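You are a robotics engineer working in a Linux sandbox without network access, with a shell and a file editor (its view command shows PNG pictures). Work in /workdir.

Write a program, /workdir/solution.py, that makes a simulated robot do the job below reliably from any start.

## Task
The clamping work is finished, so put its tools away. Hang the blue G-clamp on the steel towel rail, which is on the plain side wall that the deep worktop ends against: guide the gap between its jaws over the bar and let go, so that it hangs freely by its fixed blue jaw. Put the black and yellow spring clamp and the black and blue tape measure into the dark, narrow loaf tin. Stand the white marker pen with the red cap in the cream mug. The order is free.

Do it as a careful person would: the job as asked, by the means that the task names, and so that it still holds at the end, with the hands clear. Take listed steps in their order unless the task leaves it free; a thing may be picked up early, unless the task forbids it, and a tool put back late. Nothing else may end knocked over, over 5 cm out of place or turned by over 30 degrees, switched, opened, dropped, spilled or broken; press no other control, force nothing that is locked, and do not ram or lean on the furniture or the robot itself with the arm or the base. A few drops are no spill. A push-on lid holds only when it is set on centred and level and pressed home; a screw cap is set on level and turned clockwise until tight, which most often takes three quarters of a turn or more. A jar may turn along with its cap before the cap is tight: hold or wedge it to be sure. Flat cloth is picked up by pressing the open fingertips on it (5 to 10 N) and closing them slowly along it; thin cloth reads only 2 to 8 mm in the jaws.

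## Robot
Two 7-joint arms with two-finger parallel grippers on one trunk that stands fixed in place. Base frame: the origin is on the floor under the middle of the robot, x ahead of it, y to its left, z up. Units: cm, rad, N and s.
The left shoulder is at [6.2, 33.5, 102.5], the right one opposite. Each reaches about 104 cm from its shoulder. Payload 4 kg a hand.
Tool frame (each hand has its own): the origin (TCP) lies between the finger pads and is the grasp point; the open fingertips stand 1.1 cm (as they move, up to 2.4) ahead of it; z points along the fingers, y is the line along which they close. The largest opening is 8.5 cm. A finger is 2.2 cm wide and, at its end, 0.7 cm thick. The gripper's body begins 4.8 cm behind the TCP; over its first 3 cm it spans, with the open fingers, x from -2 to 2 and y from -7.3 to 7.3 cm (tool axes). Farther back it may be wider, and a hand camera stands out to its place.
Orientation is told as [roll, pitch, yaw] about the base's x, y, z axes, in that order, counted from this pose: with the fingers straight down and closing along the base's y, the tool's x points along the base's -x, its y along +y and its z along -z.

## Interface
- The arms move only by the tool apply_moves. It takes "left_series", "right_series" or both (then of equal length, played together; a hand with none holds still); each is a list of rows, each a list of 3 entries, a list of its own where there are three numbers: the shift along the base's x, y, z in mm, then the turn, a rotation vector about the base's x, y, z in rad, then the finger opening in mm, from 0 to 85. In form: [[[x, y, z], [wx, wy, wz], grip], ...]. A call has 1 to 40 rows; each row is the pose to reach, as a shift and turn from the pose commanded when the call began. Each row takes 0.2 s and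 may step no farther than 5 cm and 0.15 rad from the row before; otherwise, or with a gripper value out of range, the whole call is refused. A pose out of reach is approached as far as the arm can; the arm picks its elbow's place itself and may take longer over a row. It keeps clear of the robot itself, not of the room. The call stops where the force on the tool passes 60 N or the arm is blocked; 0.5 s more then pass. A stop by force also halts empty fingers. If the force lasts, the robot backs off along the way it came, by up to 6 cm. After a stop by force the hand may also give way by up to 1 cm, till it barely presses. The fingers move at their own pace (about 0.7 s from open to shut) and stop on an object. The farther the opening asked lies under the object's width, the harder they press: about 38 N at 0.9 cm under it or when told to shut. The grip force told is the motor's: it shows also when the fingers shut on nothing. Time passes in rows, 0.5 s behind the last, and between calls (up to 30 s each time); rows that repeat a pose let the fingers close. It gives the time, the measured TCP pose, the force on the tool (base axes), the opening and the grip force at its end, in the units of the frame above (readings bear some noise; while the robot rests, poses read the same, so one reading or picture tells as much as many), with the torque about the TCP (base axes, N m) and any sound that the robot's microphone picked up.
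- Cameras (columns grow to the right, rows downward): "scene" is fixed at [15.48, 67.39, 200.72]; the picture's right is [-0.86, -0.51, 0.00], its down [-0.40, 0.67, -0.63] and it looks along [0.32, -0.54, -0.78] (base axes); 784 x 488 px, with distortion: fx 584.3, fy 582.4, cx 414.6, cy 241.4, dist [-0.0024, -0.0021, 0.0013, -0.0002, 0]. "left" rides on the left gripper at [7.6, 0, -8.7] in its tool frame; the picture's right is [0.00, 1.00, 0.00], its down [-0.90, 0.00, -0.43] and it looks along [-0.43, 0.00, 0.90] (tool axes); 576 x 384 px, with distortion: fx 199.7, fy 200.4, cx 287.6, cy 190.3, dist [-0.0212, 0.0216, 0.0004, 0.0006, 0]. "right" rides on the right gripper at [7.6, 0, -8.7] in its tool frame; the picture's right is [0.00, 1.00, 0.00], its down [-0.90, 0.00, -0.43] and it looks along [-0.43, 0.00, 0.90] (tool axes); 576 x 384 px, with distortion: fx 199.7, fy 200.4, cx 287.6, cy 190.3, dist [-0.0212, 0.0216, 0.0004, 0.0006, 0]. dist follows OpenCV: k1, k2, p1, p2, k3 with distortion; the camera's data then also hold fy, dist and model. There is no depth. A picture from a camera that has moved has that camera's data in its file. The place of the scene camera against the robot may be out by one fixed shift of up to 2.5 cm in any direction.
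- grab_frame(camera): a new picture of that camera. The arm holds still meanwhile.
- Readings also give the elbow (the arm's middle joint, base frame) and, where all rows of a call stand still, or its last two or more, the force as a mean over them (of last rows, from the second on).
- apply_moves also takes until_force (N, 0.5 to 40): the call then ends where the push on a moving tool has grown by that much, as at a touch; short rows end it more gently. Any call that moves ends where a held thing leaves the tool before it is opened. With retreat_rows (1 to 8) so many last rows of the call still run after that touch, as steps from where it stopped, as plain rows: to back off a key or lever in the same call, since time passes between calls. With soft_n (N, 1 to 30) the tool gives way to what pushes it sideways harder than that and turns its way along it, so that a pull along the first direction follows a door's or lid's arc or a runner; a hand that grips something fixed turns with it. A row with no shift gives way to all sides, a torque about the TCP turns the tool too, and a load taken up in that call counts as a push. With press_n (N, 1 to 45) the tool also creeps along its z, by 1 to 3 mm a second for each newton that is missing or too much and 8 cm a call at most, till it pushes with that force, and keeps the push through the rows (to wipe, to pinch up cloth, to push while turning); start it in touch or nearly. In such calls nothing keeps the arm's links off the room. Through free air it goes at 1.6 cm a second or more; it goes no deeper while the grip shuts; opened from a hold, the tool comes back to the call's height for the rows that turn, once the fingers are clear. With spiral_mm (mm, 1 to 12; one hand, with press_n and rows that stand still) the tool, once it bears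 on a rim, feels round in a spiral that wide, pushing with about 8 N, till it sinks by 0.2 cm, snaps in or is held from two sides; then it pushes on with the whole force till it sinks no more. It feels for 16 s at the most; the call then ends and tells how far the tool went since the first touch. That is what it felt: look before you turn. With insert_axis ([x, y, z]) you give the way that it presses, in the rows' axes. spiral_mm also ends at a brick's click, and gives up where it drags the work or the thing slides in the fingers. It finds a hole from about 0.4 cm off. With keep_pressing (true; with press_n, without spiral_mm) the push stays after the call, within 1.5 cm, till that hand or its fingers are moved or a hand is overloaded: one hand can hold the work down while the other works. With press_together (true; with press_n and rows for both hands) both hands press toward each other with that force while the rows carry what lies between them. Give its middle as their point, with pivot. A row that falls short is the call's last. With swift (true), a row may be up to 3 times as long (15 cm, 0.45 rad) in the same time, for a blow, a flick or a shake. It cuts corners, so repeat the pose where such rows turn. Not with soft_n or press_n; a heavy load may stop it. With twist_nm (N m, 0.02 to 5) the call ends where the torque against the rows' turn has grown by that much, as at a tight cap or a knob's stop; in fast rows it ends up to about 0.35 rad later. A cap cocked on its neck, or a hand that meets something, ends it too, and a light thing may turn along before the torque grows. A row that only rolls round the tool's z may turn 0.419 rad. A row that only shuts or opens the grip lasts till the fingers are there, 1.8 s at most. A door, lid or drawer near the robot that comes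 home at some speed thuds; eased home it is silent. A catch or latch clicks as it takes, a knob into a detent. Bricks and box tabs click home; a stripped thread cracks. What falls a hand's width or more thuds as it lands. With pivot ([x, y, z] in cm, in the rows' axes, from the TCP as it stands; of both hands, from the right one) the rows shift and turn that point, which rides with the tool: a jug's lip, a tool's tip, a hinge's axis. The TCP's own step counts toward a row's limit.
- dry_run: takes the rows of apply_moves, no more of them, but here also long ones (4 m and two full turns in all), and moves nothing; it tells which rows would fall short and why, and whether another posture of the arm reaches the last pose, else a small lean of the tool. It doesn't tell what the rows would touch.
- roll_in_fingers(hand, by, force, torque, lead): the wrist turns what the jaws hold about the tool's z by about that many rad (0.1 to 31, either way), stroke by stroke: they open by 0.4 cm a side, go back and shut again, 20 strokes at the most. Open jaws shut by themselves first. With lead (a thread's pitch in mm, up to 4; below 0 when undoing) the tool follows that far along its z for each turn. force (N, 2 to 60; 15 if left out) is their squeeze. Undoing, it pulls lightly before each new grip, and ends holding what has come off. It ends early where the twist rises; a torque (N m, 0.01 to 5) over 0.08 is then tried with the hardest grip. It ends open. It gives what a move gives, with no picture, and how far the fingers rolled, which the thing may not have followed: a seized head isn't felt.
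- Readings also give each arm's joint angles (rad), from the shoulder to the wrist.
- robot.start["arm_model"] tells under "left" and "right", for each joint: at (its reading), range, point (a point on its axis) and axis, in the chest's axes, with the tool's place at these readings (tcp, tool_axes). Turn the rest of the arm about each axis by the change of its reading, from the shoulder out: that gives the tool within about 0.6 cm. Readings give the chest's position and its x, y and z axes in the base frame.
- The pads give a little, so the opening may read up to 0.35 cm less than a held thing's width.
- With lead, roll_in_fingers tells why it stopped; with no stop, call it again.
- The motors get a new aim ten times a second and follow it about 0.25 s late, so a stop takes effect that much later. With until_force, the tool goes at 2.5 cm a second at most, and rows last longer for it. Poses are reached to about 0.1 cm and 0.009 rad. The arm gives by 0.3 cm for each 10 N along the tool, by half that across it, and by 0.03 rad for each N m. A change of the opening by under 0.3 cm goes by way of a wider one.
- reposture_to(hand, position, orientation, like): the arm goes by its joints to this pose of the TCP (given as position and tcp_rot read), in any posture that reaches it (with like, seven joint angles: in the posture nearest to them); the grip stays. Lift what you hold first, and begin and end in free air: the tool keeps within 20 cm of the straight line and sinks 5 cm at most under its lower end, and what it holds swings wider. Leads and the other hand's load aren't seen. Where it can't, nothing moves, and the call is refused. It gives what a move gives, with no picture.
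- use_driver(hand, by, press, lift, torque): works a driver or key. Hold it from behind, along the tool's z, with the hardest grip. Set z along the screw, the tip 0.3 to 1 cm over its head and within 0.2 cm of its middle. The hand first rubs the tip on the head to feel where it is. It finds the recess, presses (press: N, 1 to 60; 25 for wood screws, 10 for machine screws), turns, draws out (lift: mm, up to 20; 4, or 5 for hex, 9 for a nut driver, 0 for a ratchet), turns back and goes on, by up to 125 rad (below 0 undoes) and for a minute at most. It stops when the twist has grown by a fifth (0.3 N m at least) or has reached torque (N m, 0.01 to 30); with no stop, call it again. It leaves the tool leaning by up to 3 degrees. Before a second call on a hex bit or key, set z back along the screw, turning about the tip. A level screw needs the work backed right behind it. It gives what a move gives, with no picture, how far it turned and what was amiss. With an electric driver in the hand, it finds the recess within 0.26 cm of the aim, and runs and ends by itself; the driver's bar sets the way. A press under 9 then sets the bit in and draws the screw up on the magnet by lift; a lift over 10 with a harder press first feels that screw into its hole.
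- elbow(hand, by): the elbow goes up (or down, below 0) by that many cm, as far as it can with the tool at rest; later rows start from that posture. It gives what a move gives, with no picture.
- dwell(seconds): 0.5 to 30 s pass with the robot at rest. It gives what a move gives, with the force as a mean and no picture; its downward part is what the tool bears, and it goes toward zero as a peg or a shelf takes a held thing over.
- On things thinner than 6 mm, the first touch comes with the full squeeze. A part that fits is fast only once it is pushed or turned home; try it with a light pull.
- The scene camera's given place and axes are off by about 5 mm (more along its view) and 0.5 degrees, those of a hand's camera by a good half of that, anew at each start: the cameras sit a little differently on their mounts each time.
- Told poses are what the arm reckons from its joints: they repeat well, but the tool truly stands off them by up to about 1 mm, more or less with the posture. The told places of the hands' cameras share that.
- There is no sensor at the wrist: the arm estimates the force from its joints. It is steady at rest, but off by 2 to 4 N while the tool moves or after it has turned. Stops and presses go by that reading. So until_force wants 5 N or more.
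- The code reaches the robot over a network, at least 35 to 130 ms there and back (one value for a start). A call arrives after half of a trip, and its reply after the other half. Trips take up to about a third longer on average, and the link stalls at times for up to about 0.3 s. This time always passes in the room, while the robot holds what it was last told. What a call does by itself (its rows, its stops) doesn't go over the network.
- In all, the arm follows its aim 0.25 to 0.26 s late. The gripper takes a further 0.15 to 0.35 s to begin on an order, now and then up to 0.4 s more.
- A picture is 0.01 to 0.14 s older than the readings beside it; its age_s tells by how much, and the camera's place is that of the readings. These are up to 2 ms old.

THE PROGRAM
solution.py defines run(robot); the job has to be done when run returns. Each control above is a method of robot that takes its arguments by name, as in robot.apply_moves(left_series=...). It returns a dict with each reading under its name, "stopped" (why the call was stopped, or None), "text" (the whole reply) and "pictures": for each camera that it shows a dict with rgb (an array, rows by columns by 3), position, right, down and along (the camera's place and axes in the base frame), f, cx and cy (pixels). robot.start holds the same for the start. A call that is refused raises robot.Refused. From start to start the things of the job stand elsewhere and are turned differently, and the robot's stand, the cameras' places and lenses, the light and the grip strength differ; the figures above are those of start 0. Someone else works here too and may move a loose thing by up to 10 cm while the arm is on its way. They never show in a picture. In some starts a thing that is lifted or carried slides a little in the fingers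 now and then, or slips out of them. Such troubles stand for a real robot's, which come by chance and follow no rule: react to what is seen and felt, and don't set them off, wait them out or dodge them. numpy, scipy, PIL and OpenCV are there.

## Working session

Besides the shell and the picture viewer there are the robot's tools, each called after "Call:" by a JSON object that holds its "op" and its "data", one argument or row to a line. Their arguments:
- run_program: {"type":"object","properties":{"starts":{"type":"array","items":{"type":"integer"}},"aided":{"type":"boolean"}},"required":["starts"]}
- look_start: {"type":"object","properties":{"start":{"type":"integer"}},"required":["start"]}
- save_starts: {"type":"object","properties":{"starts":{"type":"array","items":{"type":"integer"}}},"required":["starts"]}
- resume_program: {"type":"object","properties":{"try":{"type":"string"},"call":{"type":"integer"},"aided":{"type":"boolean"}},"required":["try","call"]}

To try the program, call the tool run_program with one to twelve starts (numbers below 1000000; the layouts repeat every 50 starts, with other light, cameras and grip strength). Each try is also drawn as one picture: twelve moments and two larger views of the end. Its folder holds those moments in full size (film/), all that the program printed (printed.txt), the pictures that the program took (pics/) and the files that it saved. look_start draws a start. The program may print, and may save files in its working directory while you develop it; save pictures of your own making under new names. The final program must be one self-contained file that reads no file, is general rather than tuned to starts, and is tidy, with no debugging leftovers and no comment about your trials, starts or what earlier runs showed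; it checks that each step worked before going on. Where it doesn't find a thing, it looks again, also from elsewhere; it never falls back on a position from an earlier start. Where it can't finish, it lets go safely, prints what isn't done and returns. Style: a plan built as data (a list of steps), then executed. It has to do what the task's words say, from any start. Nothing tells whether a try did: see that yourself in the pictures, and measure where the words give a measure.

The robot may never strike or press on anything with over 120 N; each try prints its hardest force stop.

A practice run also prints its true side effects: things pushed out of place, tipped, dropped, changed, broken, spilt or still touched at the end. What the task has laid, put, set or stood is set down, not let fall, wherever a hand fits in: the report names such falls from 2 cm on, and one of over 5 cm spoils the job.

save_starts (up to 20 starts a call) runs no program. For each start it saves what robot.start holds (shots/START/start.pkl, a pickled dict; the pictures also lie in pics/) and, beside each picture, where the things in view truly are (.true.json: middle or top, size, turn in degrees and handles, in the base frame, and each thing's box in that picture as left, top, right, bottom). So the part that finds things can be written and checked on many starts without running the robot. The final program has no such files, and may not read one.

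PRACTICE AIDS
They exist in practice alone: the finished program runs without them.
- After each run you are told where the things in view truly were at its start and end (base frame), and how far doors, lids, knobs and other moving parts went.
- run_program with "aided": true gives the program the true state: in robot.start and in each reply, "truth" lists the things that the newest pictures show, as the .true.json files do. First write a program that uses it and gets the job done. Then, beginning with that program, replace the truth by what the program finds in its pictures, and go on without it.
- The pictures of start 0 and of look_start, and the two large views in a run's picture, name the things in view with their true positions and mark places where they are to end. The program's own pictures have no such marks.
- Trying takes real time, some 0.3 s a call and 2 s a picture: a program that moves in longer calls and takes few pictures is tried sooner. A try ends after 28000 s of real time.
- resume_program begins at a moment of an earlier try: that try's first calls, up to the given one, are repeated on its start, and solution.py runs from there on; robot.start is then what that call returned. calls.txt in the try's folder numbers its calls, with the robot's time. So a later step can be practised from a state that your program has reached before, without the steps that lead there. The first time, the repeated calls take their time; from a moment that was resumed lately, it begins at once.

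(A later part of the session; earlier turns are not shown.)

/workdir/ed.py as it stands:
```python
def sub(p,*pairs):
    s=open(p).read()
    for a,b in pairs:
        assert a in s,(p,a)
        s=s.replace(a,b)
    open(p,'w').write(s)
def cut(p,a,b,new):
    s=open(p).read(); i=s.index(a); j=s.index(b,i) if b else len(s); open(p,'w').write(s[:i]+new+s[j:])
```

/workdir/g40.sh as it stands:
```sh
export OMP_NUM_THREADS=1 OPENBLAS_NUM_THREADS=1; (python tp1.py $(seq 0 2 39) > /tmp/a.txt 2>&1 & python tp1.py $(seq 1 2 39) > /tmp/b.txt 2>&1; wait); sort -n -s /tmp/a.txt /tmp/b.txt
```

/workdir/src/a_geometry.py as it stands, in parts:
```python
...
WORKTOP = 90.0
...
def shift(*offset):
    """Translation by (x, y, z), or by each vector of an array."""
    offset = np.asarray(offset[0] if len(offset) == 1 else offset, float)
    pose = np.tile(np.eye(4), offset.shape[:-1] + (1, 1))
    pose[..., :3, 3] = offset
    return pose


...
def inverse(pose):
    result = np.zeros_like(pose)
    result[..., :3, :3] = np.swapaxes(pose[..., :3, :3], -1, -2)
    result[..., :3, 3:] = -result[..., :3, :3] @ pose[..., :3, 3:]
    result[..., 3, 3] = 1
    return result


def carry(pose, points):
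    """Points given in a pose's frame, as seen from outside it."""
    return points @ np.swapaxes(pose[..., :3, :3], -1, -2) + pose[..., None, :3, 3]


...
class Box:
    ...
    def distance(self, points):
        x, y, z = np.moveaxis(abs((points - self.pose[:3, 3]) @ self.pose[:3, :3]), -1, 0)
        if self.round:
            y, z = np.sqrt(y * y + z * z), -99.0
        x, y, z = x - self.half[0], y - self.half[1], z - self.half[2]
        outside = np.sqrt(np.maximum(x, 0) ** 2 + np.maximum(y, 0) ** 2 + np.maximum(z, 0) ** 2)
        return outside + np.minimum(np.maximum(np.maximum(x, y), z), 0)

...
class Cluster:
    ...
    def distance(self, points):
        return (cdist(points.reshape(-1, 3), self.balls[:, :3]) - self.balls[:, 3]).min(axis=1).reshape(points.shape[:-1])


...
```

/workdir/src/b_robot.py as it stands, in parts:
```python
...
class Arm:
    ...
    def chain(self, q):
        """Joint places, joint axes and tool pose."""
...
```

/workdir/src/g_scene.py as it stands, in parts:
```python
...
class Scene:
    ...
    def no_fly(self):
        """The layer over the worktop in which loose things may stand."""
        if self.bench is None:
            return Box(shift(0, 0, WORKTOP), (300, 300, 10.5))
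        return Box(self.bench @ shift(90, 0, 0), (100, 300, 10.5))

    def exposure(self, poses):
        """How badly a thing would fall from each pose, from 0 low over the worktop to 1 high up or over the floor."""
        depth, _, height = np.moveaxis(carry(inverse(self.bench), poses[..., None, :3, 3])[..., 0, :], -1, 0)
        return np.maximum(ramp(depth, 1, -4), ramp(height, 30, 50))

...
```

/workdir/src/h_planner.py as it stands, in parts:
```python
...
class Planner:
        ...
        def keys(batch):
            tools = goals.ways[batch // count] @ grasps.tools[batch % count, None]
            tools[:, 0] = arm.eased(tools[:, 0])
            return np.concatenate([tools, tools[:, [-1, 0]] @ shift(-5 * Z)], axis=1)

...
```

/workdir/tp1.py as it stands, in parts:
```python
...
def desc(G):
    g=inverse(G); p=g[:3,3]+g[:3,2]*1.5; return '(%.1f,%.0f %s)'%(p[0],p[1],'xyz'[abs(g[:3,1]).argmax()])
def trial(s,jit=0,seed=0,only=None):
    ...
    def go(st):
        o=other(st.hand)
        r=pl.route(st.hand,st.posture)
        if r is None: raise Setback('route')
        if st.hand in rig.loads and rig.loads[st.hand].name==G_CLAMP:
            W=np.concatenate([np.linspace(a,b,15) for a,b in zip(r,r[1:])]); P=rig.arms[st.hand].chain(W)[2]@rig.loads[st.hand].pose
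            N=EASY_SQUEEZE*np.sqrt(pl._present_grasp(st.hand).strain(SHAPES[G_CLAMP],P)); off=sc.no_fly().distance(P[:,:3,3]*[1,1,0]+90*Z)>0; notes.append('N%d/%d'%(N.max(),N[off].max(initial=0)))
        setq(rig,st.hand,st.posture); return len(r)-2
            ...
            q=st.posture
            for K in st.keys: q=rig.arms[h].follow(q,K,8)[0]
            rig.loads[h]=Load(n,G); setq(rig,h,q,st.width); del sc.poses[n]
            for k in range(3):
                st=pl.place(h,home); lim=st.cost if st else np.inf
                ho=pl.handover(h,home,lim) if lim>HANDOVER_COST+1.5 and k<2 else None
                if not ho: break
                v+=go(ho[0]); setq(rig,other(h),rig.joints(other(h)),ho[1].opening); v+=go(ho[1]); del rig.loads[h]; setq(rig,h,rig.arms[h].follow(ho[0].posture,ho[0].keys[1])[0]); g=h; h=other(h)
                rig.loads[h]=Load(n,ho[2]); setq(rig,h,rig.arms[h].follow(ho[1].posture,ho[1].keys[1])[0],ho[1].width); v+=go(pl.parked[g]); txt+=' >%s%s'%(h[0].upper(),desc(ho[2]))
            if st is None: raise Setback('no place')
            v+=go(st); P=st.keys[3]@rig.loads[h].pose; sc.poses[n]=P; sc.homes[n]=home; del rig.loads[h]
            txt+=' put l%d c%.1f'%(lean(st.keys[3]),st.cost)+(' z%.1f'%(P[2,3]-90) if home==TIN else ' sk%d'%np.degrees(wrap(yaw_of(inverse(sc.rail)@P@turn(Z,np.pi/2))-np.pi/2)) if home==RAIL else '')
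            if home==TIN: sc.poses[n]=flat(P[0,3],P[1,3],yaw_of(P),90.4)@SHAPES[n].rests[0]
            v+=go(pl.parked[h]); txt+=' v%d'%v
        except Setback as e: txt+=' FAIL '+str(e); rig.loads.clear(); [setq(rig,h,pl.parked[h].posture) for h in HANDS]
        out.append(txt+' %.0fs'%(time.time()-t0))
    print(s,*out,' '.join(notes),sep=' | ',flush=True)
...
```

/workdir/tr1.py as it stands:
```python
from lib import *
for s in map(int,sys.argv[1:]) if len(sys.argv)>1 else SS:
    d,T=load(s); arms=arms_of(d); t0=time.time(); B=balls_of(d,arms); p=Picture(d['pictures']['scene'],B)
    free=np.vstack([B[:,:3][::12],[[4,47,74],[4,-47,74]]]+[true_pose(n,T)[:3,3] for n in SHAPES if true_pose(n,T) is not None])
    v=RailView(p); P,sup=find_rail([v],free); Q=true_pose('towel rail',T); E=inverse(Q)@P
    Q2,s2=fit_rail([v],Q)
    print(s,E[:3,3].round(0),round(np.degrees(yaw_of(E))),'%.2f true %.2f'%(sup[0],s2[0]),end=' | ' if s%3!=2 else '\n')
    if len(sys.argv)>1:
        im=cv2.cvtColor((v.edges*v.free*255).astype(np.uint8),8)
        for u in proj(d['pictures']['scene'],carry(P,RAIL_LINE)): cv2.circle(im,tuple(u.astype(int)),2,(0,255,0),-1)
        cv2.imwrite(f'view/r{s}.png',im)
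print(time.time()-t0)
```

```bash
cd /workdir; grep -c "class Refusal" src/a_geometry.py; python - <<'EOF'
from ed import *
sub('src/g_scene.py', ('''        depth, _, height = np.moveaxis(carry(inverse(self.bench), poses[..., None, :3, 3])[..., 0, :], -1, 0)
''','''        bench = shift(45, 0, WORKTOP) if self.bench is None else self.bench
        depth, _, height = np.moveaxis((inverse(bench) @ poses)[..., :3, 3], -1, 0)
'''))
sub('tp1.py', ("off=sc.no_fly().distance(P[:,:3,3]*[1,1,0]+90*Z)>0; notes.append('N%d/%d'%(N.max(),N[off].max(initial=0)))",
 "off=sc.exposure(P)>.5; D=-rig.arms[st.hand].chain(W)[2][:,2,2]; notes.append('N%d/%d,d%.1f'%(N.max(),N[off].max(initial=0),D[off].max(initial=0)))"),
 ("txt+=' >%s%s'%(h[0].upper(),desc(ho[2]))", "txt+=' >%s%s e%.1f'%(h[0].upper(),desc(ho[2]),sc.exposure(ho[1].keys[1]@ho[2]))"))
EOF
python tr1.py; ONLY=G- ./g40.sh
```

```text
1
0 [1. 5. 3.] 3 0.66 true 0.61 | 1 [-2. -2. -0.] 1 0.64 true 0.63 | 2 [-3. -5. -4.] 0 0.75 true 0.75
3 [ 1. -0.  1.] 1 0.67 true 0.67 | 4 [ 1. -1. -0.] 0 0.72 true 0.72 | 5 [-3. -2.  1.] 2 0.74 true 0.75
6 [2. 0. 0.] 1 0.72 true 0.72 | 7 [0. 1. 1.] 1 0.63 true 0.64 | 8 [-2. -1. -1.] 0 0.59 true 0.59
9 [-1. -0. -0.] 1 0.72 true 0.72 | 10 [-1. -1. -0.] 1 0.61 true 0.61 | 11 [-2.  0.  1.] 2 0.64 true 0.64
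12 [-2. -5. -3.] 2 0.76 true 0.75 | 13 [-1.  1. -0.] 1 0.69 true 0.69 | 14 [-3. -2. -0.] 1 0.64 true 0.64
15 [-0. -0.  1.] 0 0.71 true 0.71 | 16 [-0. -2. -1.] 2 0.67 true 0.67 | 17 [-1. -0.  0.] 1 0.61 true 0.61
18 [ 1.  0. -1.] 0 0.65 true 0.65 | 19 [-0.  2. -1.] 0 0.74 true 0.74 | 20 [-2. -3. -3.] 0 0.78 true 0.78
21 [ 0. -0.  0.] 1 0.69 true 0.69 | 22 [ 1. -1. -2.] 1 0.65 true 0.65 | 23 [ 1. -1. -1.] 0 0.62 true 0.61
24 [-1. -3. -1.] 2 0.68 true 0.68 | 25 [-2. -0.  2.] 1 0.80 true 0.80 | 26 [0. 0. 2.] 2 0.68 true 0.68
27 [-4. -7. -4.] -1 0.51 true 0.46 | 28 [-4. -4. -3.] 0 0.65 true 0.65 | 29 [-2. -0.  1.] 2 0.61 true 0.60
30 [-3.  2. -0.] 0 0.64 true 0.64 | 31 [-1. -1.  1.] 1 0.61 true 0.61 | 32 [-1. -2. -2.] 1 0.63 true 0.63
33 [-0.  2. -0.] 1 0.67 true 0.67 | 34 [-0.  1. -1.] 1 0.70 true 0.70 | 35 [-0. -1.  1.] 1 0.63 true 0.63
36 [-1. -2. -1.] 0 0.70 true 0.70 | 37 [-1. -2.  0.] 2 0.66 true 0.66 | 38 [ 0. -1. -0.] 0 0.63 true 0.63
39 [-2.  0. -0.] 2 0.70 true 0.70 | 0.2897331714630127
0 | G-:R(-0.4,1 y) l24 r0 c8.9 >L(-3.6,-0 x) e1.0 put l87 c1.8 sk25 v3 6s | N7/0,d0.3 N6/6,d0.1
1 | G-:L(-3.6,-0 x) l30 r0 c17.6 >R(2.5,4 y) e0.0 put l96 c4.1 sk25 v2 6s | N32/0,d0.0 N9/9,d0.1
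2 | G-:R(-3.6,-0 x) l22 r11 c9.5 rear65 put l90 c3.2 sk-25 v4 5s | N11/11,d0.3
3 | G-:R(0.4,1 y) l0 r0 c7.6 >L(-3.6,-0 x) e0.0 put l87 c1.1 sk12 v2 7s | N5/0,d0.0 N6/4,d0.3
4 | G-:R(-3.6,0 x) l30 r0 c7.0 rear65 put l89 c2.4 sk12 v6 8s | N13/13,d0.1
5 | G-:L(0.6,1 y) l24 r0 c8.0 >R(-3.6,-0 x) e0.0 put l87 c1.5 sk12 v5 6s | N7/0,d0.0 N13/13,d0.1
6 | G-:L(0.4,1 y) l0 r0 c7.7 >R(-3.6,-0 x) e0.2 put l87 c1.5 sk12 v4 6s | N5/0,d0.0 N26/22,d0.3
7 | G-:L(0.4,1 y) l0 r0 c4.5 put l88 c3.6 sk-35 v3 3s | N5/1,d0.1
8 | G-:R(0.4,1 y) l25 r5 c5.8 put l94 c3.5 sk-1 v4 7s | N8/5,d0.3
9 | G-:L(-3.6,0 x) l42 r0 c6.3 rear65 put l87 c1.6 sk-12 v3 6s | N13/1,d0.1
10 | G-:R(0.0,1 y) l24 r0 c5.3 put l94 c3.3 sk-12 v2 6s | N10/5,d0.1
11 | G-:R(-3.6,0 x) l30 r0 c6.3 rear65 put l88 c1.9 sk0 v3 6s | N13/12,d0.3
12 | G-:R(0.4,1 y) l0 r0 c5.2 put l75 c4.2 sk-27 v4 6s | N5/2,d0.3
13 | G-:R(-0.4,1 y) l36 r0 c7.5 put l73 c5.2 sk-34 v3 5s | N5/3,d0.3
14 | G-:L(-0.4,1 y) l24 r0 c7.9 >R(-3.6,-0 x) e0.0 put l88 c1.6 sk12 v5 14s | N7/0,d0.0 N30/25,d0.6
15 | G-:L(0.4,1 y) l0 r0 c3.7 put l88 c2.6 sk-35 v2 2s | N5/1,d0.3
16 | G-:R(0.4,1 y) l0 r0 c7.4 >L(-3.6,-0 x) e0.0 put l87 c1.1 sk12 v2 8s | N5/0,d0.0 N6/4,d0.3
17 | G-:R(-3.6,0 x) l42 r0 c5.9 rear65 put l88 c1.3 sk0 v3 5s | N13/11,d0.0
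18 | G-:L(0.4,1 y) l0 r0 c7.9 >R(-3.6,-0 x) e1.0 put l87 c1.6 sk12 v6 6s | N5/1,d0.2 N17/17,d0.3
19 | G-:L(0.6,1 y) l12 r0 c7.7 >R(-3.6,-0 x) e0.0 put l88 c1.8 sk12 v4 9s | N5/0,d0.0 N19/15,d0.2
20 | G-:L(-0.4,1 y) l36 r0 c8.8 >R(-3.6,-0 x) e1.0 put l87 c1.9 sk25 v7 5s | N5/3,d0.1 N11/11,d0.3
21 | G-:R(0.4,1 y) l0 r0 c5.3 put l75 c4.1 sk-27 v4 7s | N5/1,d0.3
22 | G-:R(-3.6,0 x) l30 r0 c6.9 rear65 put l89 c2.4 sk12 v6 10s | N13/13,d0.0
23 | G-:R(0.4,1 y) l0 r0 c11.4 >L(4.3,4 y) e0.0 >R(-3.6,-0 x) e0.0 put l88 c1.3 sk0 v7 7s | N5/0,d0.0 N12/0,d0.0 N13/13,d0.1
24 | G-:L(-0.5,1 y) l12 r0 c6.6 put l94 c4.4 sk-35 v2 9s | N13/3,d0.0
25 | G-:L(-3.6,0 x) l42 r0 c6.6 rear65 put l87 c1.9 sk-12 v3 7s | N13/1,d0.1
26 | G-:R(-0.5,1 y) l24 r0 c6.0 put l94 c3.4 sk-12 v4 8s | N14/8,d0.2
27 | G-:L(-3.6,0 x) l30 r5 c7.5 rear65 put l87 c2.0 sk-25 v3 7s | N12/12,d0.3
28 | G-:L(0.4,1 y) l0 r0 c3.8 put l88 c2.9 sk-35 v2 4s | N5/1,d0.2
29 | G-:L(0.2,1 y) l12 r0 c7.4 >R(-3.6,-0 x) e0.0 >L(0.4,1 y) e0.0 FAIL no place 29s | N4/0,d0.0 N2/0,d0.0
30 | G-:R(0.4,1 y) l0 r0 c5.1 put l75 c4.0 sk-27 v4 9s | N5/1,d0.3
31 | G-:R(-0.1,1 y) l36 r5 c8.0 put l73 c5.8 sk-34 v3 6s | N3/2,d0.3
32 | G-:R(-3.6,0 x) l18 r0 c7.3 rear65 put l89 c2.1 sk0 v2 10s | N13/11,d0.1
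33 | G-:L(-0.4,1 y) l36 r0 c8.9 >R(-3.6,-0 x) e0.3 put l87 c2.0 sk12 v8 7s | N5/0,d0.0 N16/15,d0.3
34 | G-:L(-3.6,0 x) l42 r0 c6.9 rear65 put l87 c1.9 sk-25 v2 7s | N13/10,d0.1
35 | G-:L(-3.6,0 x) l42 r0 c6.3 rear65 put l87 c1.6 sk-12 v3 7s | N13/3,d0.1
36 | G-:R(0.6,1 y) l24 r0 c4.9 put l94 c3.3 sk-12 v3 3s | N7/3,d0.1
37 | G-:R(-3.6,0 x) l42 r0 c6.1 rear65 put l88 c1.3 sk0 v4 5s | N13/13,d0.2
38 | G-:L(0.4,1 y) l0 r0 c4.3 put l88 c3.1 sk-35 v4 3s | N5/1,d0.1
39 | G-:L(-0.5,1 y) l12 r0 c6.6 put l94 c4.4 sk-35 v2 7s | N13/5,d0.2
```

```bash
cd /workdir && ls && wc -l src/*.py && cat build.sh g40.sh && cat tp1.py
```

```text
build.sh
dev.py
dev_hooks.py
e1.py
e2.py
e3.py
ed.py
exp1.py
exp2.py
exp3.py
exp4.py
exp5.py
g40.sh
lib.py
mkres.py
mont.py
only_g.py
ov.py
pics
runs
shots
solution.py
src
start0
stats.py
stats2.py
study.py
t1.py
t2.py
t3.py
t4.py
t5.py
t6.py
t7.py
t8.py
t9.py
tab.py
tp1.py
tp2.py
tp3.py
tp4.py
tr.sh
tr1.py
tv1.py
tv2.py
tv3.py
tv4.py
view
xlib.py
   205 src/a_geometry.py
   161 src/b_robot.py
   154 src/c_shapes.py
   227 src/d_vision.py
    81 src/e_rail.py
   129 src/f_rig.py
   171 src/g_scene.py
   433 src/h_planner.py
   116 src/i_eyes.py
   393 src/j_job.py
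  2070 total
#!/bin/bash
cd /workdir; cat src/*.py > solution.py
[ "$1" = dev ] && cat dev_hooks.py >> solution.py
[ -n "$2" ] && cat "$2" >> solution.py
python -c "import ast;ast.parse(open('solution.py').read())" && wc -l solution.py
export OMP_NUM_THREADS=1 OPENBLAS_NUM_THREADS=1; (python tp1.py $(seq 0 2 39) > /tmp/a.txt 2>&1 & python tp1.py $(seq 1 2 39) > /tmp/b.txt 2>&1; wait); sort -n -s /tmp/a.txt /tmp/b.txt
from lib import *
import warnings; warnings.simplefilter("ignore")
class Fake:
    Refused=RuntimeError
    def __init__(s,d): s.start=d
def setq(rig,h,q,w=None):
    P=rig.arms[h].chain(q)[2]; rig.readings[h+'_joint angles']=q; rig.readings[h+'_position']=P[:3,3]
    rig.readings[h+'_tcp_rot']=Rotation.from_matrix((P@FINGERS_DOWN)[:3,:3]).as_euler('xyz')
    if w is not None: rig.readings[h+'_gripper_width']=w
def lean(P): return int(round(np.degrees(np.arccos(np.clip(-P[2,2],-1,1)))))
def desc(G):
    g=inverse(G); p=g[:3,3]+g[:3,2]*1.5; return '(%.1f,%.0f %s)'%(p[0],p[1],'xyz'[abs(g[:3,1]).argmax()])
def trial(s,jit=0,seed=0,only=None):
    d,T=load(s); rig=Rig(Fake(d)); sc=Scene(); rng=np.random.default_rng(seed)
    sc.poses={n:true_pose(n,T) for n in SHAPES if true_pose(n,T) is not None}
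    if MUG not in sc.poses: sc.poses[MUG]=sc.poses[TIN]@shift(-25,-8,0) if (sc.poses[TIN]@shift(-25,0,0))[1,3]>sc.poses[TIN][1,3] else sc.poses[TIN]@shift(25,8,0)
    for n in (only or []):
        if jit: a=rng.uniform(0,7); sc.poses[n]=shift(sc.poses[n][:3,3]+jit*np.array([np.cos(a),np.sin(a),0]))@turn(Z,rng.uniform(0,7))@shift(-sc.poses[n][:3,3])@sc.poses[n]
    sc.spare_places=dict(sc.poses); sc.last_seen=dict(sc.poses); sc.set_rail(true_pose('towel rail',T)); pl=Planner(rig,sc); out=[]; notes=[]
    def go(st):
        o=other(st.hand)
        r=pl.route(st.hand,st.posture)
        if r is None: raise Setback('route')
        if st.hand in rig.loads and rig.loads[st.hand].name==G_CLAMP:
            W=np.concatenate([np.linspace(a,b,15) for a,b in zip(r,r[1:])]); P=rig.arms[st.hand].chain(W)[2]@rig.loads[st.hand].pose
            N=EASY_SQUEEZE*np.sqrt(pl._present_grasp(st.hand).strain(SHAPES[G_CLAMP],P)); off=sc.exposure(P)>.5; D=-rig.arms[st.hand].chain(W)[2][:,2,2]; notes.append('N%d/%d,d%.1f'%(N.max(),N[off].max(initial=0),D[off].max(initial=0)))
        setq(rig,st.hand,st.posture); return len(r)-2
    for h in HANDS: go(pl.parked[h])
    for n,home in ((G_CLAMP,RAIL),(SPRING_CLAMP,TIN),(TAPE,TIN),(MARKER,MUG)):
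        if only and n not in only: continue
        t0=time.time(); txt=n[:2]+':'
        try:
            st,G=pl.pick(n,home); h=st.hand; v=go(st)
            txt+='%s%s l%d r%d c%.1f'%(h[0].upper(),desc(G),lean(st.keys[2]),np.degrees(abs(np.arcsin(st.keys[2][2,1]))),st.cost)+(' rear%d'%np.degrees(apart(st.keys[2],st.keys[5])[1]+.01)).replace(' rear0','')
            q=st.posture
            for K in st.keys: q=rig.arms[h].follow(q,K,8)[0]
            rig.loads[h]=Load(n,G); setq(rig,h,q,st.width); del sc.poses[n]
            for k in range(3):
                st=pl.place(h,home); lim=st.cost if st else np.inf
                ho=pl.handover(h,home,lim) if lim>HANDOVER_COST+1.5 and k<2 else None
                if not ho: break
                v+=go(ho[0]); setq(rig,other(h),rig.joints(other(h)),ho[1].opening); v+=go(ho[1]); del rig.loads[h]; setq(rig,h,rig.arms[h].follow(ho[0].posture,ho[0].keys[1])[0]); g=h; h=other(h)
                rig.loads[h]=Load(n,ho[2]); setq(rig,h,rig.arms[h].follow(ho[1].posture,ho[1].keys[1])[0],ho[1].width); v+=go(pl.parked[g]); txt+=' >%s%s e%.1f'%(h[0].upper(),desc(ho[2]),sc.exposure(ho[1].keys[1]@ho[2]))
            if st is None: raise Setback('no place')
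            v+=go(st); P=st.keys[3]@rig.loads[h].pose; sc.poses[n]=P; sc.homes[n]=home; del rig.loads[h]
            txt+=' put l%d c%.1f'%(lean(st.keys[3]),st.cost)+(' z%.1f'%(P[2,3]-90) if home==TIN else ' sk%d'%np.degrees(wrap(yaw_of(inverse(sc.rail)@P@turn(Z,np.pi/2))-np.pi/2)) if home==RAIL else '')
            if home==TIN: sc.poses[n]=flat(P[0,3],P[1,3],yaw_of(P),90.4)@SHAPES[n].rests[0]
            v+=go(pl.parked[h]); txt+=' v%d'%v
        except Setback as e: txt+=' FAIL '+str(e); rig.loads.clear(); [setq(rig,h,pl.parked[h].posture) for h in HANDS]
        out.append(txt+' %.0fs'%(time.time()-t0))
    print(s,*out,' '.join(notes),sep=' | ',flush=True)
if __name__=='__main__':
    only=[n for n in SHAPES if n[:2] in os.environ.get('ONLY','')]
    for s in map(int,sys.argv[1:]): trial(s,only=only,jit=float(os.environ.get('JIT',0)),seed=s+100*int(os.environ.get('SEED',0)))
```

```bash
cd /workdir && cat src/a_geometry.py src/b_robot.py
```

```text
"""Puts the clamping tools away: G-clamp on the towel rail, spring clamp and
tape measure in the loaf tin, marker pen in the mug.

Lengths are in cm, angles in rad. A pose is a 4 x 4 matrix in the base frame.
"""
from dataclasses import dataclass, field
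from itertools import islice

import cv2
import numpy as np
from scipy.optimize import minimize
from scipy.sparse.csgraph import dijkstra
from scipy.spatial.distance import cdist
from scipy.spatial.transform import Rotation

HANDS = ("left", "right")
WORKTOP = 90.0
X, Y, Z = np.eye(3)
FINGERS_DOWN = np.diag([-1.0, 1.0, -1.0, 1.0])


class Setback(Exception):
    """A step did not work out; the message says what was seen or felt."""


class Refusal(Setback):
    """The robot would not make a move."""


class Lost(Setback):
    """A thing was not found anywhere within reach."""


def other(hand):
    return HANDS[1 - HANDS.index(hand)]


# ---------------------------------------------------------------- geometry

def unit(v):
    v = np.asarray(v, float)
    return v / (np.linalg.norm(v, axis=-1, keepdims=True) + 1e-12)


def wrap(angle):
    return (angle + np.pi) % (2 * np.pi) - np.pi


def ramp(value, low, high):
    return np.clip((value - low) / (high - low), 0, 1)


def shift(*offset):
    """Translation by (x, y, z), or by each vector of an array."""
    offset = np.asarray(offset[0] if len(offset) == 1 else offset, float)
    pose = np.tile(np.eye(4), offset.shape[:-1] + (1, 1))
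    pose[..., :3, 3] = offset
    return pose


def turn(axis, angle):
    """Rotation about a unit axis by an angle, or by each angle of an array."""
    cross = np.zeros((4, 4))
    cross[:3, :3] = np.cross(np.eye(3), axis)
    angle = np.asarray(angle, float)[..., None, None]
    return np.eye(4) + np.sin(angle) * cross + (1 - np.cos(angle)) * (cross @ cross)


def spin(vectors):
    """Rotation by each rotation vector of an array."""
    pose = shift(np.zeros_like(vectors))
    pose[:, :3, :3] = Rotation.from_rotvec(vectors).as_matrix()
    return pose


def about(points, vectors):
    """Rotation about each point of an array by its rotation vector."""
    return shift(points) @ spin(vectors) @ shift(-points)


def flat(x, y, yaw, z=WORKTOP):
    return shift(x, y, z) @ turn(Z, yaw)


def facing(place, direction, side=X):
    """Pose at a place whose z points along a direction and whose x is nearest to side."""
    forward = unit(direction)
    across = unit(np.cross(forward, side))
    pose = shift(place)
    pose[..., :3, :3] = np.stack([np.cross(across, forward), across, forward], axis=-1)
    return pose


def inverse(pose):
    result = np.zeros_like(pose)
    result[..., :3, :3] = np.swapaxes(pose[..., :3, :3], -1, -2)
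    result[..., :3, 3:] = -result[..., :3, :3] @ pose[..., :3, 3:]
    result[..., 3, 3] = 1
    return result


def carry(pose, points):
    """Points given in a pose's frame, as seen from outside it."""
    return points @ np.swapaxes(pose[..., :3, :3], -1, -2) + pose[..., None, :3, 3]


def yaw_of(pose):
    return np.arctan2(pose[1, 0], pose[0, 0])


def twist(start, end):
    """Shift and rotation vector that lead from one pose to another."""
    rotation = end[..., :3, :3] @ np.swapaxes(start[..., :3, :3], -1, -2)
    vector = Rotation.from_matrix(rotation.reshape(-1, 3, 3)).as_rotvec()
    return end[..., :3, 3] - start[..., :3, 3], vector.reshape(rotation.shape[:-1])


def apart(a, b):
    """Distance and angle between two poses."""
    offset, vector = twist(a, b)
    return np.linalg.norm(offset, axis=-1), np.linalg.norm(vector, axis=-1)


def between(start, end, step, angle_step):
    """Evenly spaced poses after start, up to and including end."""
    offset, vector = twist(start, end)
    count = int(max(1, np.ceil(np.linalg.norm(offset) / step), np.ceil(np.linalg.norm(vector) / angle_step)))
    share = np.arange(1, count + 1)[:, None] / count
    return shift(share * offset) @ about(start[:3, 3], share * vector) @ start


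def combinations(*choices):
    """One array per list of choices, together covering every combination."""
    return [grid.ravel() for grid in np.meshgrid(*choices, indexing="ij")]


def beads(points, radius, spacing):
    """Balls (x, y, z, radius) strung along a polyline."""
    points = np.asarray(points, float)
    run = np.r_[0, np.cumsum(np.linalg.norm(np.diff(points, axis=0), axis=1))]
    places = np.linspace(0, run[-1], int(np.ceil(run[-1] / spacing)) + 1)
    columns = [np.interp(places, run, column) for column in points.T]
    return np.stack(columns + [np.full(len(places), radius)], axis=1)


@dataclass
class Box:
    """A solid box, or a cylinder along its x if it is round."""
    pose: np.ndarray
    half: tuple
    round: bool = False

    def distance(self, points):
        x, y, z = np.moveaxis(abs((points - self.pose[:3, 3]) @ self.pose[:3, :3]), -1, 0)
        if self.round:
            y, z = np.sqrt(y * y + z * z), -99.0
        x, y, z = x - self.half[0], y - self.half[1], z - self.half[2]
        outside = np.sqrt(np.maximum(x, 0) ** 2 + np.maximum(y, 0) ** 2 + np.maximum(z, 0) ** 2)
        return outside + np.minimum(np.maximum(np.maximum(x, y), z), 0)

    def at(self, pose):
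        return Box(pose @ self.pose, self.half, self.round)


@dataclass
class Cluster:
    """A solid made of balls (x, y, z, radius)."""
    balls: np.ndarray

    def distance(self, points):
        return (cdist(points.reshape(-1, 3), self.balls[:, :3]) - self.balls[:, 3]).min(axis=1).reshape(points.shape[:-1])


def carry_balls(pose, balls):
    return np.c_[carry(pose, balls[:, :3]), balls[:, 3]]


def gap(centres, radii, solids, care=6.0):
    """Least distance of each set of balls from the solids, as far as it is under care."""
    sets = centres.reshape((-1,) + centres.shape[-2:])
    middles = sets.mean(axis=1)
    spans = (np.linalg.norm(sets - middles[:, None], axis=-1) + radii).max(axis=1)
    least = np.full(len(sets), care)
    for solid in solids:
        near = solid.distance(middles) - spans < least
        if near.any():
            least[near] = np.minimum(least[near], (solid.distance(sets[near]) - radii).min(axis=-1))
    return least.reshape(centres.shape[:-2])


def clearance(poses, balls, solids, care=6.0):
    """Least distance from the solids of balls that ride on each pose."""
    return gap(carry(poses, balls[:, :3]), balls[:, 3], solids, care)


def hidden(eyes, points, balls):
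    """For each eye and each of its points, whether a ball lies in the line of sight."""
    lines = points - eyes[:, None]
    lengths, rays = np.linalg.norm(lines, axis=-1), unit(lines)
    blocked = np.zeros(lengths.shape, bool)
    for *centre, radius in balls:
        offsets = (centre - eyes)[:, None]
        along, distance = (rays * offsets).sum(axis=-1), np.linalg.norm(offsets, axis=-1)
        blocked |= (distance > radius + 2) & (along > 0) & (along < lengths) & (distance ** 2 - along ** 2 < radius ** 2)
    return blocked


# ------------------------------------------------------- the robot's shape

CAMERA_IN_TOOL = np.array([[0, -0.903, -0.43, 7.6], [1, 0, 0, 0], [0, -0.43, 0.903, -8.7], [0, 0, 0, 1]])
HAND_BODY = np.array([
    [0, 1.2, -6.6, 1.9], [0, -1.2, -6.6, 1.9], [0, 1.9, -8.6, 2.3], [0, -1.9, -8.6, 2.3],
    [0, 0, -12.3, 4.3], [0, 0, -16, 4.0], [0, 0, -20, 4.0], [0, 0, -24.5, 4.4],
    [8.1, 0, -10, 2.5], [-4.3, 0, -10.3, 2.8],
    [6, -3.3, -15.3, 2.4], [6, 0, -15.3, 2.4], [6, 3.3, -15.3, 2.4]])
TRUNK = [Box(shift(4.5, 0, 71), (13, 47, 3)), Box(shift(-4, 0, 112), (3, 3, 40)), Box(shift(-3, 0, 155), (7, 13, 9))]
WIDE_OPEN = 8.5


def fingertip(opening):
    """How far the fingertips stand ahead of the TCP; the linkage swings them forward as it shuts."""
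    return np.sqrt(5.75 ** 2 - (opening / 2 - 0.57) ** 2) - 3.3


def finger_joints(opening):
    """Places (y, z) of one finger's tip, knuckle and crank."""
    tip, inner = fingertip(opening), opening / 2
    swing = np.arctan2(tip + 3.3, inner - 0.57) - 0.99
    return np.array([[inner, tip], [inner + 2.5, tip - 5.1], [3.06 + 3.17 * np.cos(swing), 3.17 * np.sin(swing) - 8.35]])


def finger_balls(opening, spacing=1.3):
    """Balls along the edges of both fingers and their linkages."""
    tip, knuckle, crank = finger_joints(opening)
    outlines = [(1.1, 0.0, [tip - [0, 3.7], tip]),
                (1.1, 0.0, [tip + [0.7, 0], tip + [0.7, -0.3]]),
                (0.6, 0.55, [tip + [0.8, -1.2], tip + [0.8, -4.0]]),
                (1.1, 0.65, [tip + [1.3, -4.5], knuckle]),
                (1.3, 0.7, [knuckle, crank])]
    return np.vstack([beads([[sx * half, sy * y, z] for y, z in line], radius, spacing)
                      for half, radius, line in outlines for sx in (-1, 1) for sy in (-1, 1)])


def hand_balls(opening):
    """A few generous balls around the whole hand."""
    tip, knuckle, crank = finger_joints(opening)
    line = [tip + [0.4, -0.8], tip + [0.8, -3.8], knuckle - [0.5, 0], crank]
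    return np.vstack([beads([[0, side * y, z] for y, z in line], 1.4, 1.9) for side in (-1, 1)] + [HAND_BODY])


def hand_outline(opening):
    """Balls that fill what the hand can hide from a camera."""
    palm = [beads([[1.3, -2.6, z], [1.3, 2.6, z]], 1.1, 0.7) for z in (-5.5, -6.5)]
    return np.vstack([finger_balls(opening, 0.6) * [0.55, 1, 1, 0.55] + [0, 0, 0, 0.55], HAND_BODY] + palm)


class Arm:
    """Kinematics of one arm; every method works on whole arrays of postures or poses."""

    SWIVELS = np.radians(np.arange(-90, 91, 15))
    LINKS = [(1, 3, 0.2, 6.0), (1, 3, 0.4, 5.5), (1, 3, 0.6, 5.5), (1, 3, 0.8, 6.0), (1, 3, 1.0, 7.0),
             (3, 5, 0.25, 6.0), (3, 5, 0.5, 5.0), (3, 5, 0.75, 5.0), (3, 5, 1.0, 6.0)]
    RADII = np.array([link[3] for link in LINKS])

    def __init__(self, model, chest):
        self.points = np.array(model["point"] + [model["tcp"]], float)
        self.axes = unit(model["axis"])
        self.low, self.high = np.array(model["range"]).T
        tool = np.array(model["tool_axes"]).T
        for i, angle in enumerate(model["at"]):
            back = turn(self.axes[i], -angle)[:3, :3]
            self.points[i + 1:] = (self.points[i + 1:] - self.points[i]) @ back.T + self.points[i]
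            self.axes[i + 1:] = self.axes[i + 1:] @ back.T
            tool = back @ tool
        self.points += chest
        self.tool = Rotation.from_matrix(tool).as_matrix()
        self.shoulder = np.r_[self.points[0, :2], self.points[1, 2]]
        self.upper, self.fore, self.hand = np.diff(self.points[[1, 3, 5, 7], 2])
        self.sense = np.sign(self.axes.sum(axis=1))

    def chain(self, q):
        """Joint places, joint axes and tool pose."""
        rotation = np.broadcast_to(np.eye(3), q.shape[:-1] + (3, 3))
        places, axes = [np.broadcast_to(self.points[0], q.shape[:-1] + (3,))], []
        for i in range(7):
            axes.append(rotation @ self.axes[i])
            rotation = rotation @ turn(self.axes[i], q[..., i])[..., :3, :3]
            places.append(places[-1] + rotation @ (self.points[i + 1] - self.points[i]))
        pose = shift(places[-1])
        pose[..., :3, :3] = rotation @ self.tool
        return np.stack(places, axis=-2), np.stack(axes, axis=-2), pose

    def links(self, places):
        """Centres of the balls that cover the arm from shoulder to wrist."""
        return np.stack([(1 - share) * places[..., a, :] + share * places[..., b, :]
                         for a, b, share, _ in self.LINKS], axis=-2)

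    def balls(self, q):
        """Balls that fill the arm from its mount to its wrist."""
        places = self.chain(q)[0]
        return beads([places[1] - 28 * Z, places[1], places[3], places[5]], 5.6, 5.0)

    def own_gap(self, places, poses, balls):
        """Least distance of balls that ride on the tool from this arm's own upper arm."""
        offsets = carry(poses, balls[:, :3]) - places[..., 1:2, :]
        direction = unit(places[..., 3:4, :] - places[..., 1:2, :])
        along = (offsets * direction).sum(axis=-1, keepdims=True).clip(0, self.upper)
        return (np.linalg.norm(offsets - along * direction, axis=-1) - balls[:, 3]).min(axis=-1) - 6.0

    def wrists(self, poses):
        return poses[..., :3, 3] - self.hand * poses[..., :3, 2]

    def slack(self, wrists):
        """How far each wrist is from being too far from, or too near to, the shoulder."""
        span = np.linalg.norm(wrists - self.shoulder, axis=-1)
        return np.minimum(self.upper + self.fore - span, span - 25.0)

    def eased(self, poses):
        """The poses, leant outward just enough to be within easy reach."""
        axes = unit(np.cross(poses[:, :3, 3] - self.shoulder, Z))
        poses = poses.copy()
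        for _ in range(5):
            lean = spin(0.06 * axes * (self.slack(self.wrists(poses)) < 2.5)[:, None])
            poses[:, :3, :3] = lean[:, :3, :3] @ poses[:, :3, :3]
        return poses

    def margin(self, q):
        """Least angle left to a joint's end."""
        return np.minimum(q - self.low, self.high - q).min(axis=-1)

    def postures(self, poses):
        """Approximate postures for each pose: every elbow swivel, shoulder flip and wrist flip."""
        poses = poses[:, None]
        line = self.wrists(poses) - self.shoulder
        span = np.linalg.norm(line, axis=-1, keepdims=True)
        line = line / span
        rise = np.arccos(np.clip((self.upper ** 2 + span ** 2 - self.fore ** 2) / (2 * self.upper * span), -1, 1))
        bend = np.arccos(np.clip((span ** 2 - self.upper ** 2 - self.fore ** 2) / (2 * self.upper * self.fore), -1, 1))
        side = unit(np.cross(line, Z))
        out = np.cos(self.SWIVELS)[:, None] * np.cross(side, line) + np.sin(self.SWIVELS)[:, None] * side
        upper, hinge = np.cos(rise) * line + np.sin(rise) * out, np.cross(out, line)
        shoulder = np.stack([np.cross(hinge, upper), hinge, upper], axis=-1)
        forearm = shoulder @ turn(Y, bend[..., 0])[..., :3, :3]
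        wrist = np.swapaxes(forearm, -1, -2) @ poses[..., :3, :3] @ self.tool.T
        bend = np.broadcast_to(bend, upper.shape[:-1] + (1,))
        branches = [np.concatenate([self._euler(shoulder, a), bend, self._euler(wrist, b)], axis=-1)
                    for a in (1, -1) for b in (1, -1)]
        return wrap(np.concatenate(branches, axis=1) * self.sense)

    @staticmethod
    def _euler(m, sign):
        return np.stack([np.arctan2(sign * m[..., 1, 2], sign * m[..., 0, 2]),
                         sign * np.arccos(np.clip(m[..., 2, 2], -1, 1)),
                         np.arctan2(sign * m[..., 2, 1], -sign * m[..., 2, 0])], axis=-1)

    def follow(self, q, poses, rounds=4):
        """The postures nearest to q that reach the poses, and whether they do."""
        for _ in range(rounds):
            places, axes, pose = self.chain(q)
            offset, vector = twist(pose, poses)
            jacobian = np.concatenate([np.cross(axes, places[..., 7:, :] - places[..., :7, :]) / 30, axes], axis=-1)
            error = np.concatenate([offset / 30, vector], axis=-1)[..., None]
            normal = np.swapaxes(jacobian, -1, -2) @ jacobian + 1e-3 * np.eye(6)
            q = q + np.clip((jacobian @ np.linalg.solve(normal, error))[..., 0], -0.4, 0.4)
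        distance, angle = apart(self.chain(q)[2], poses)
        return q, (distance < 0.25) & (angle < 0.02)
```

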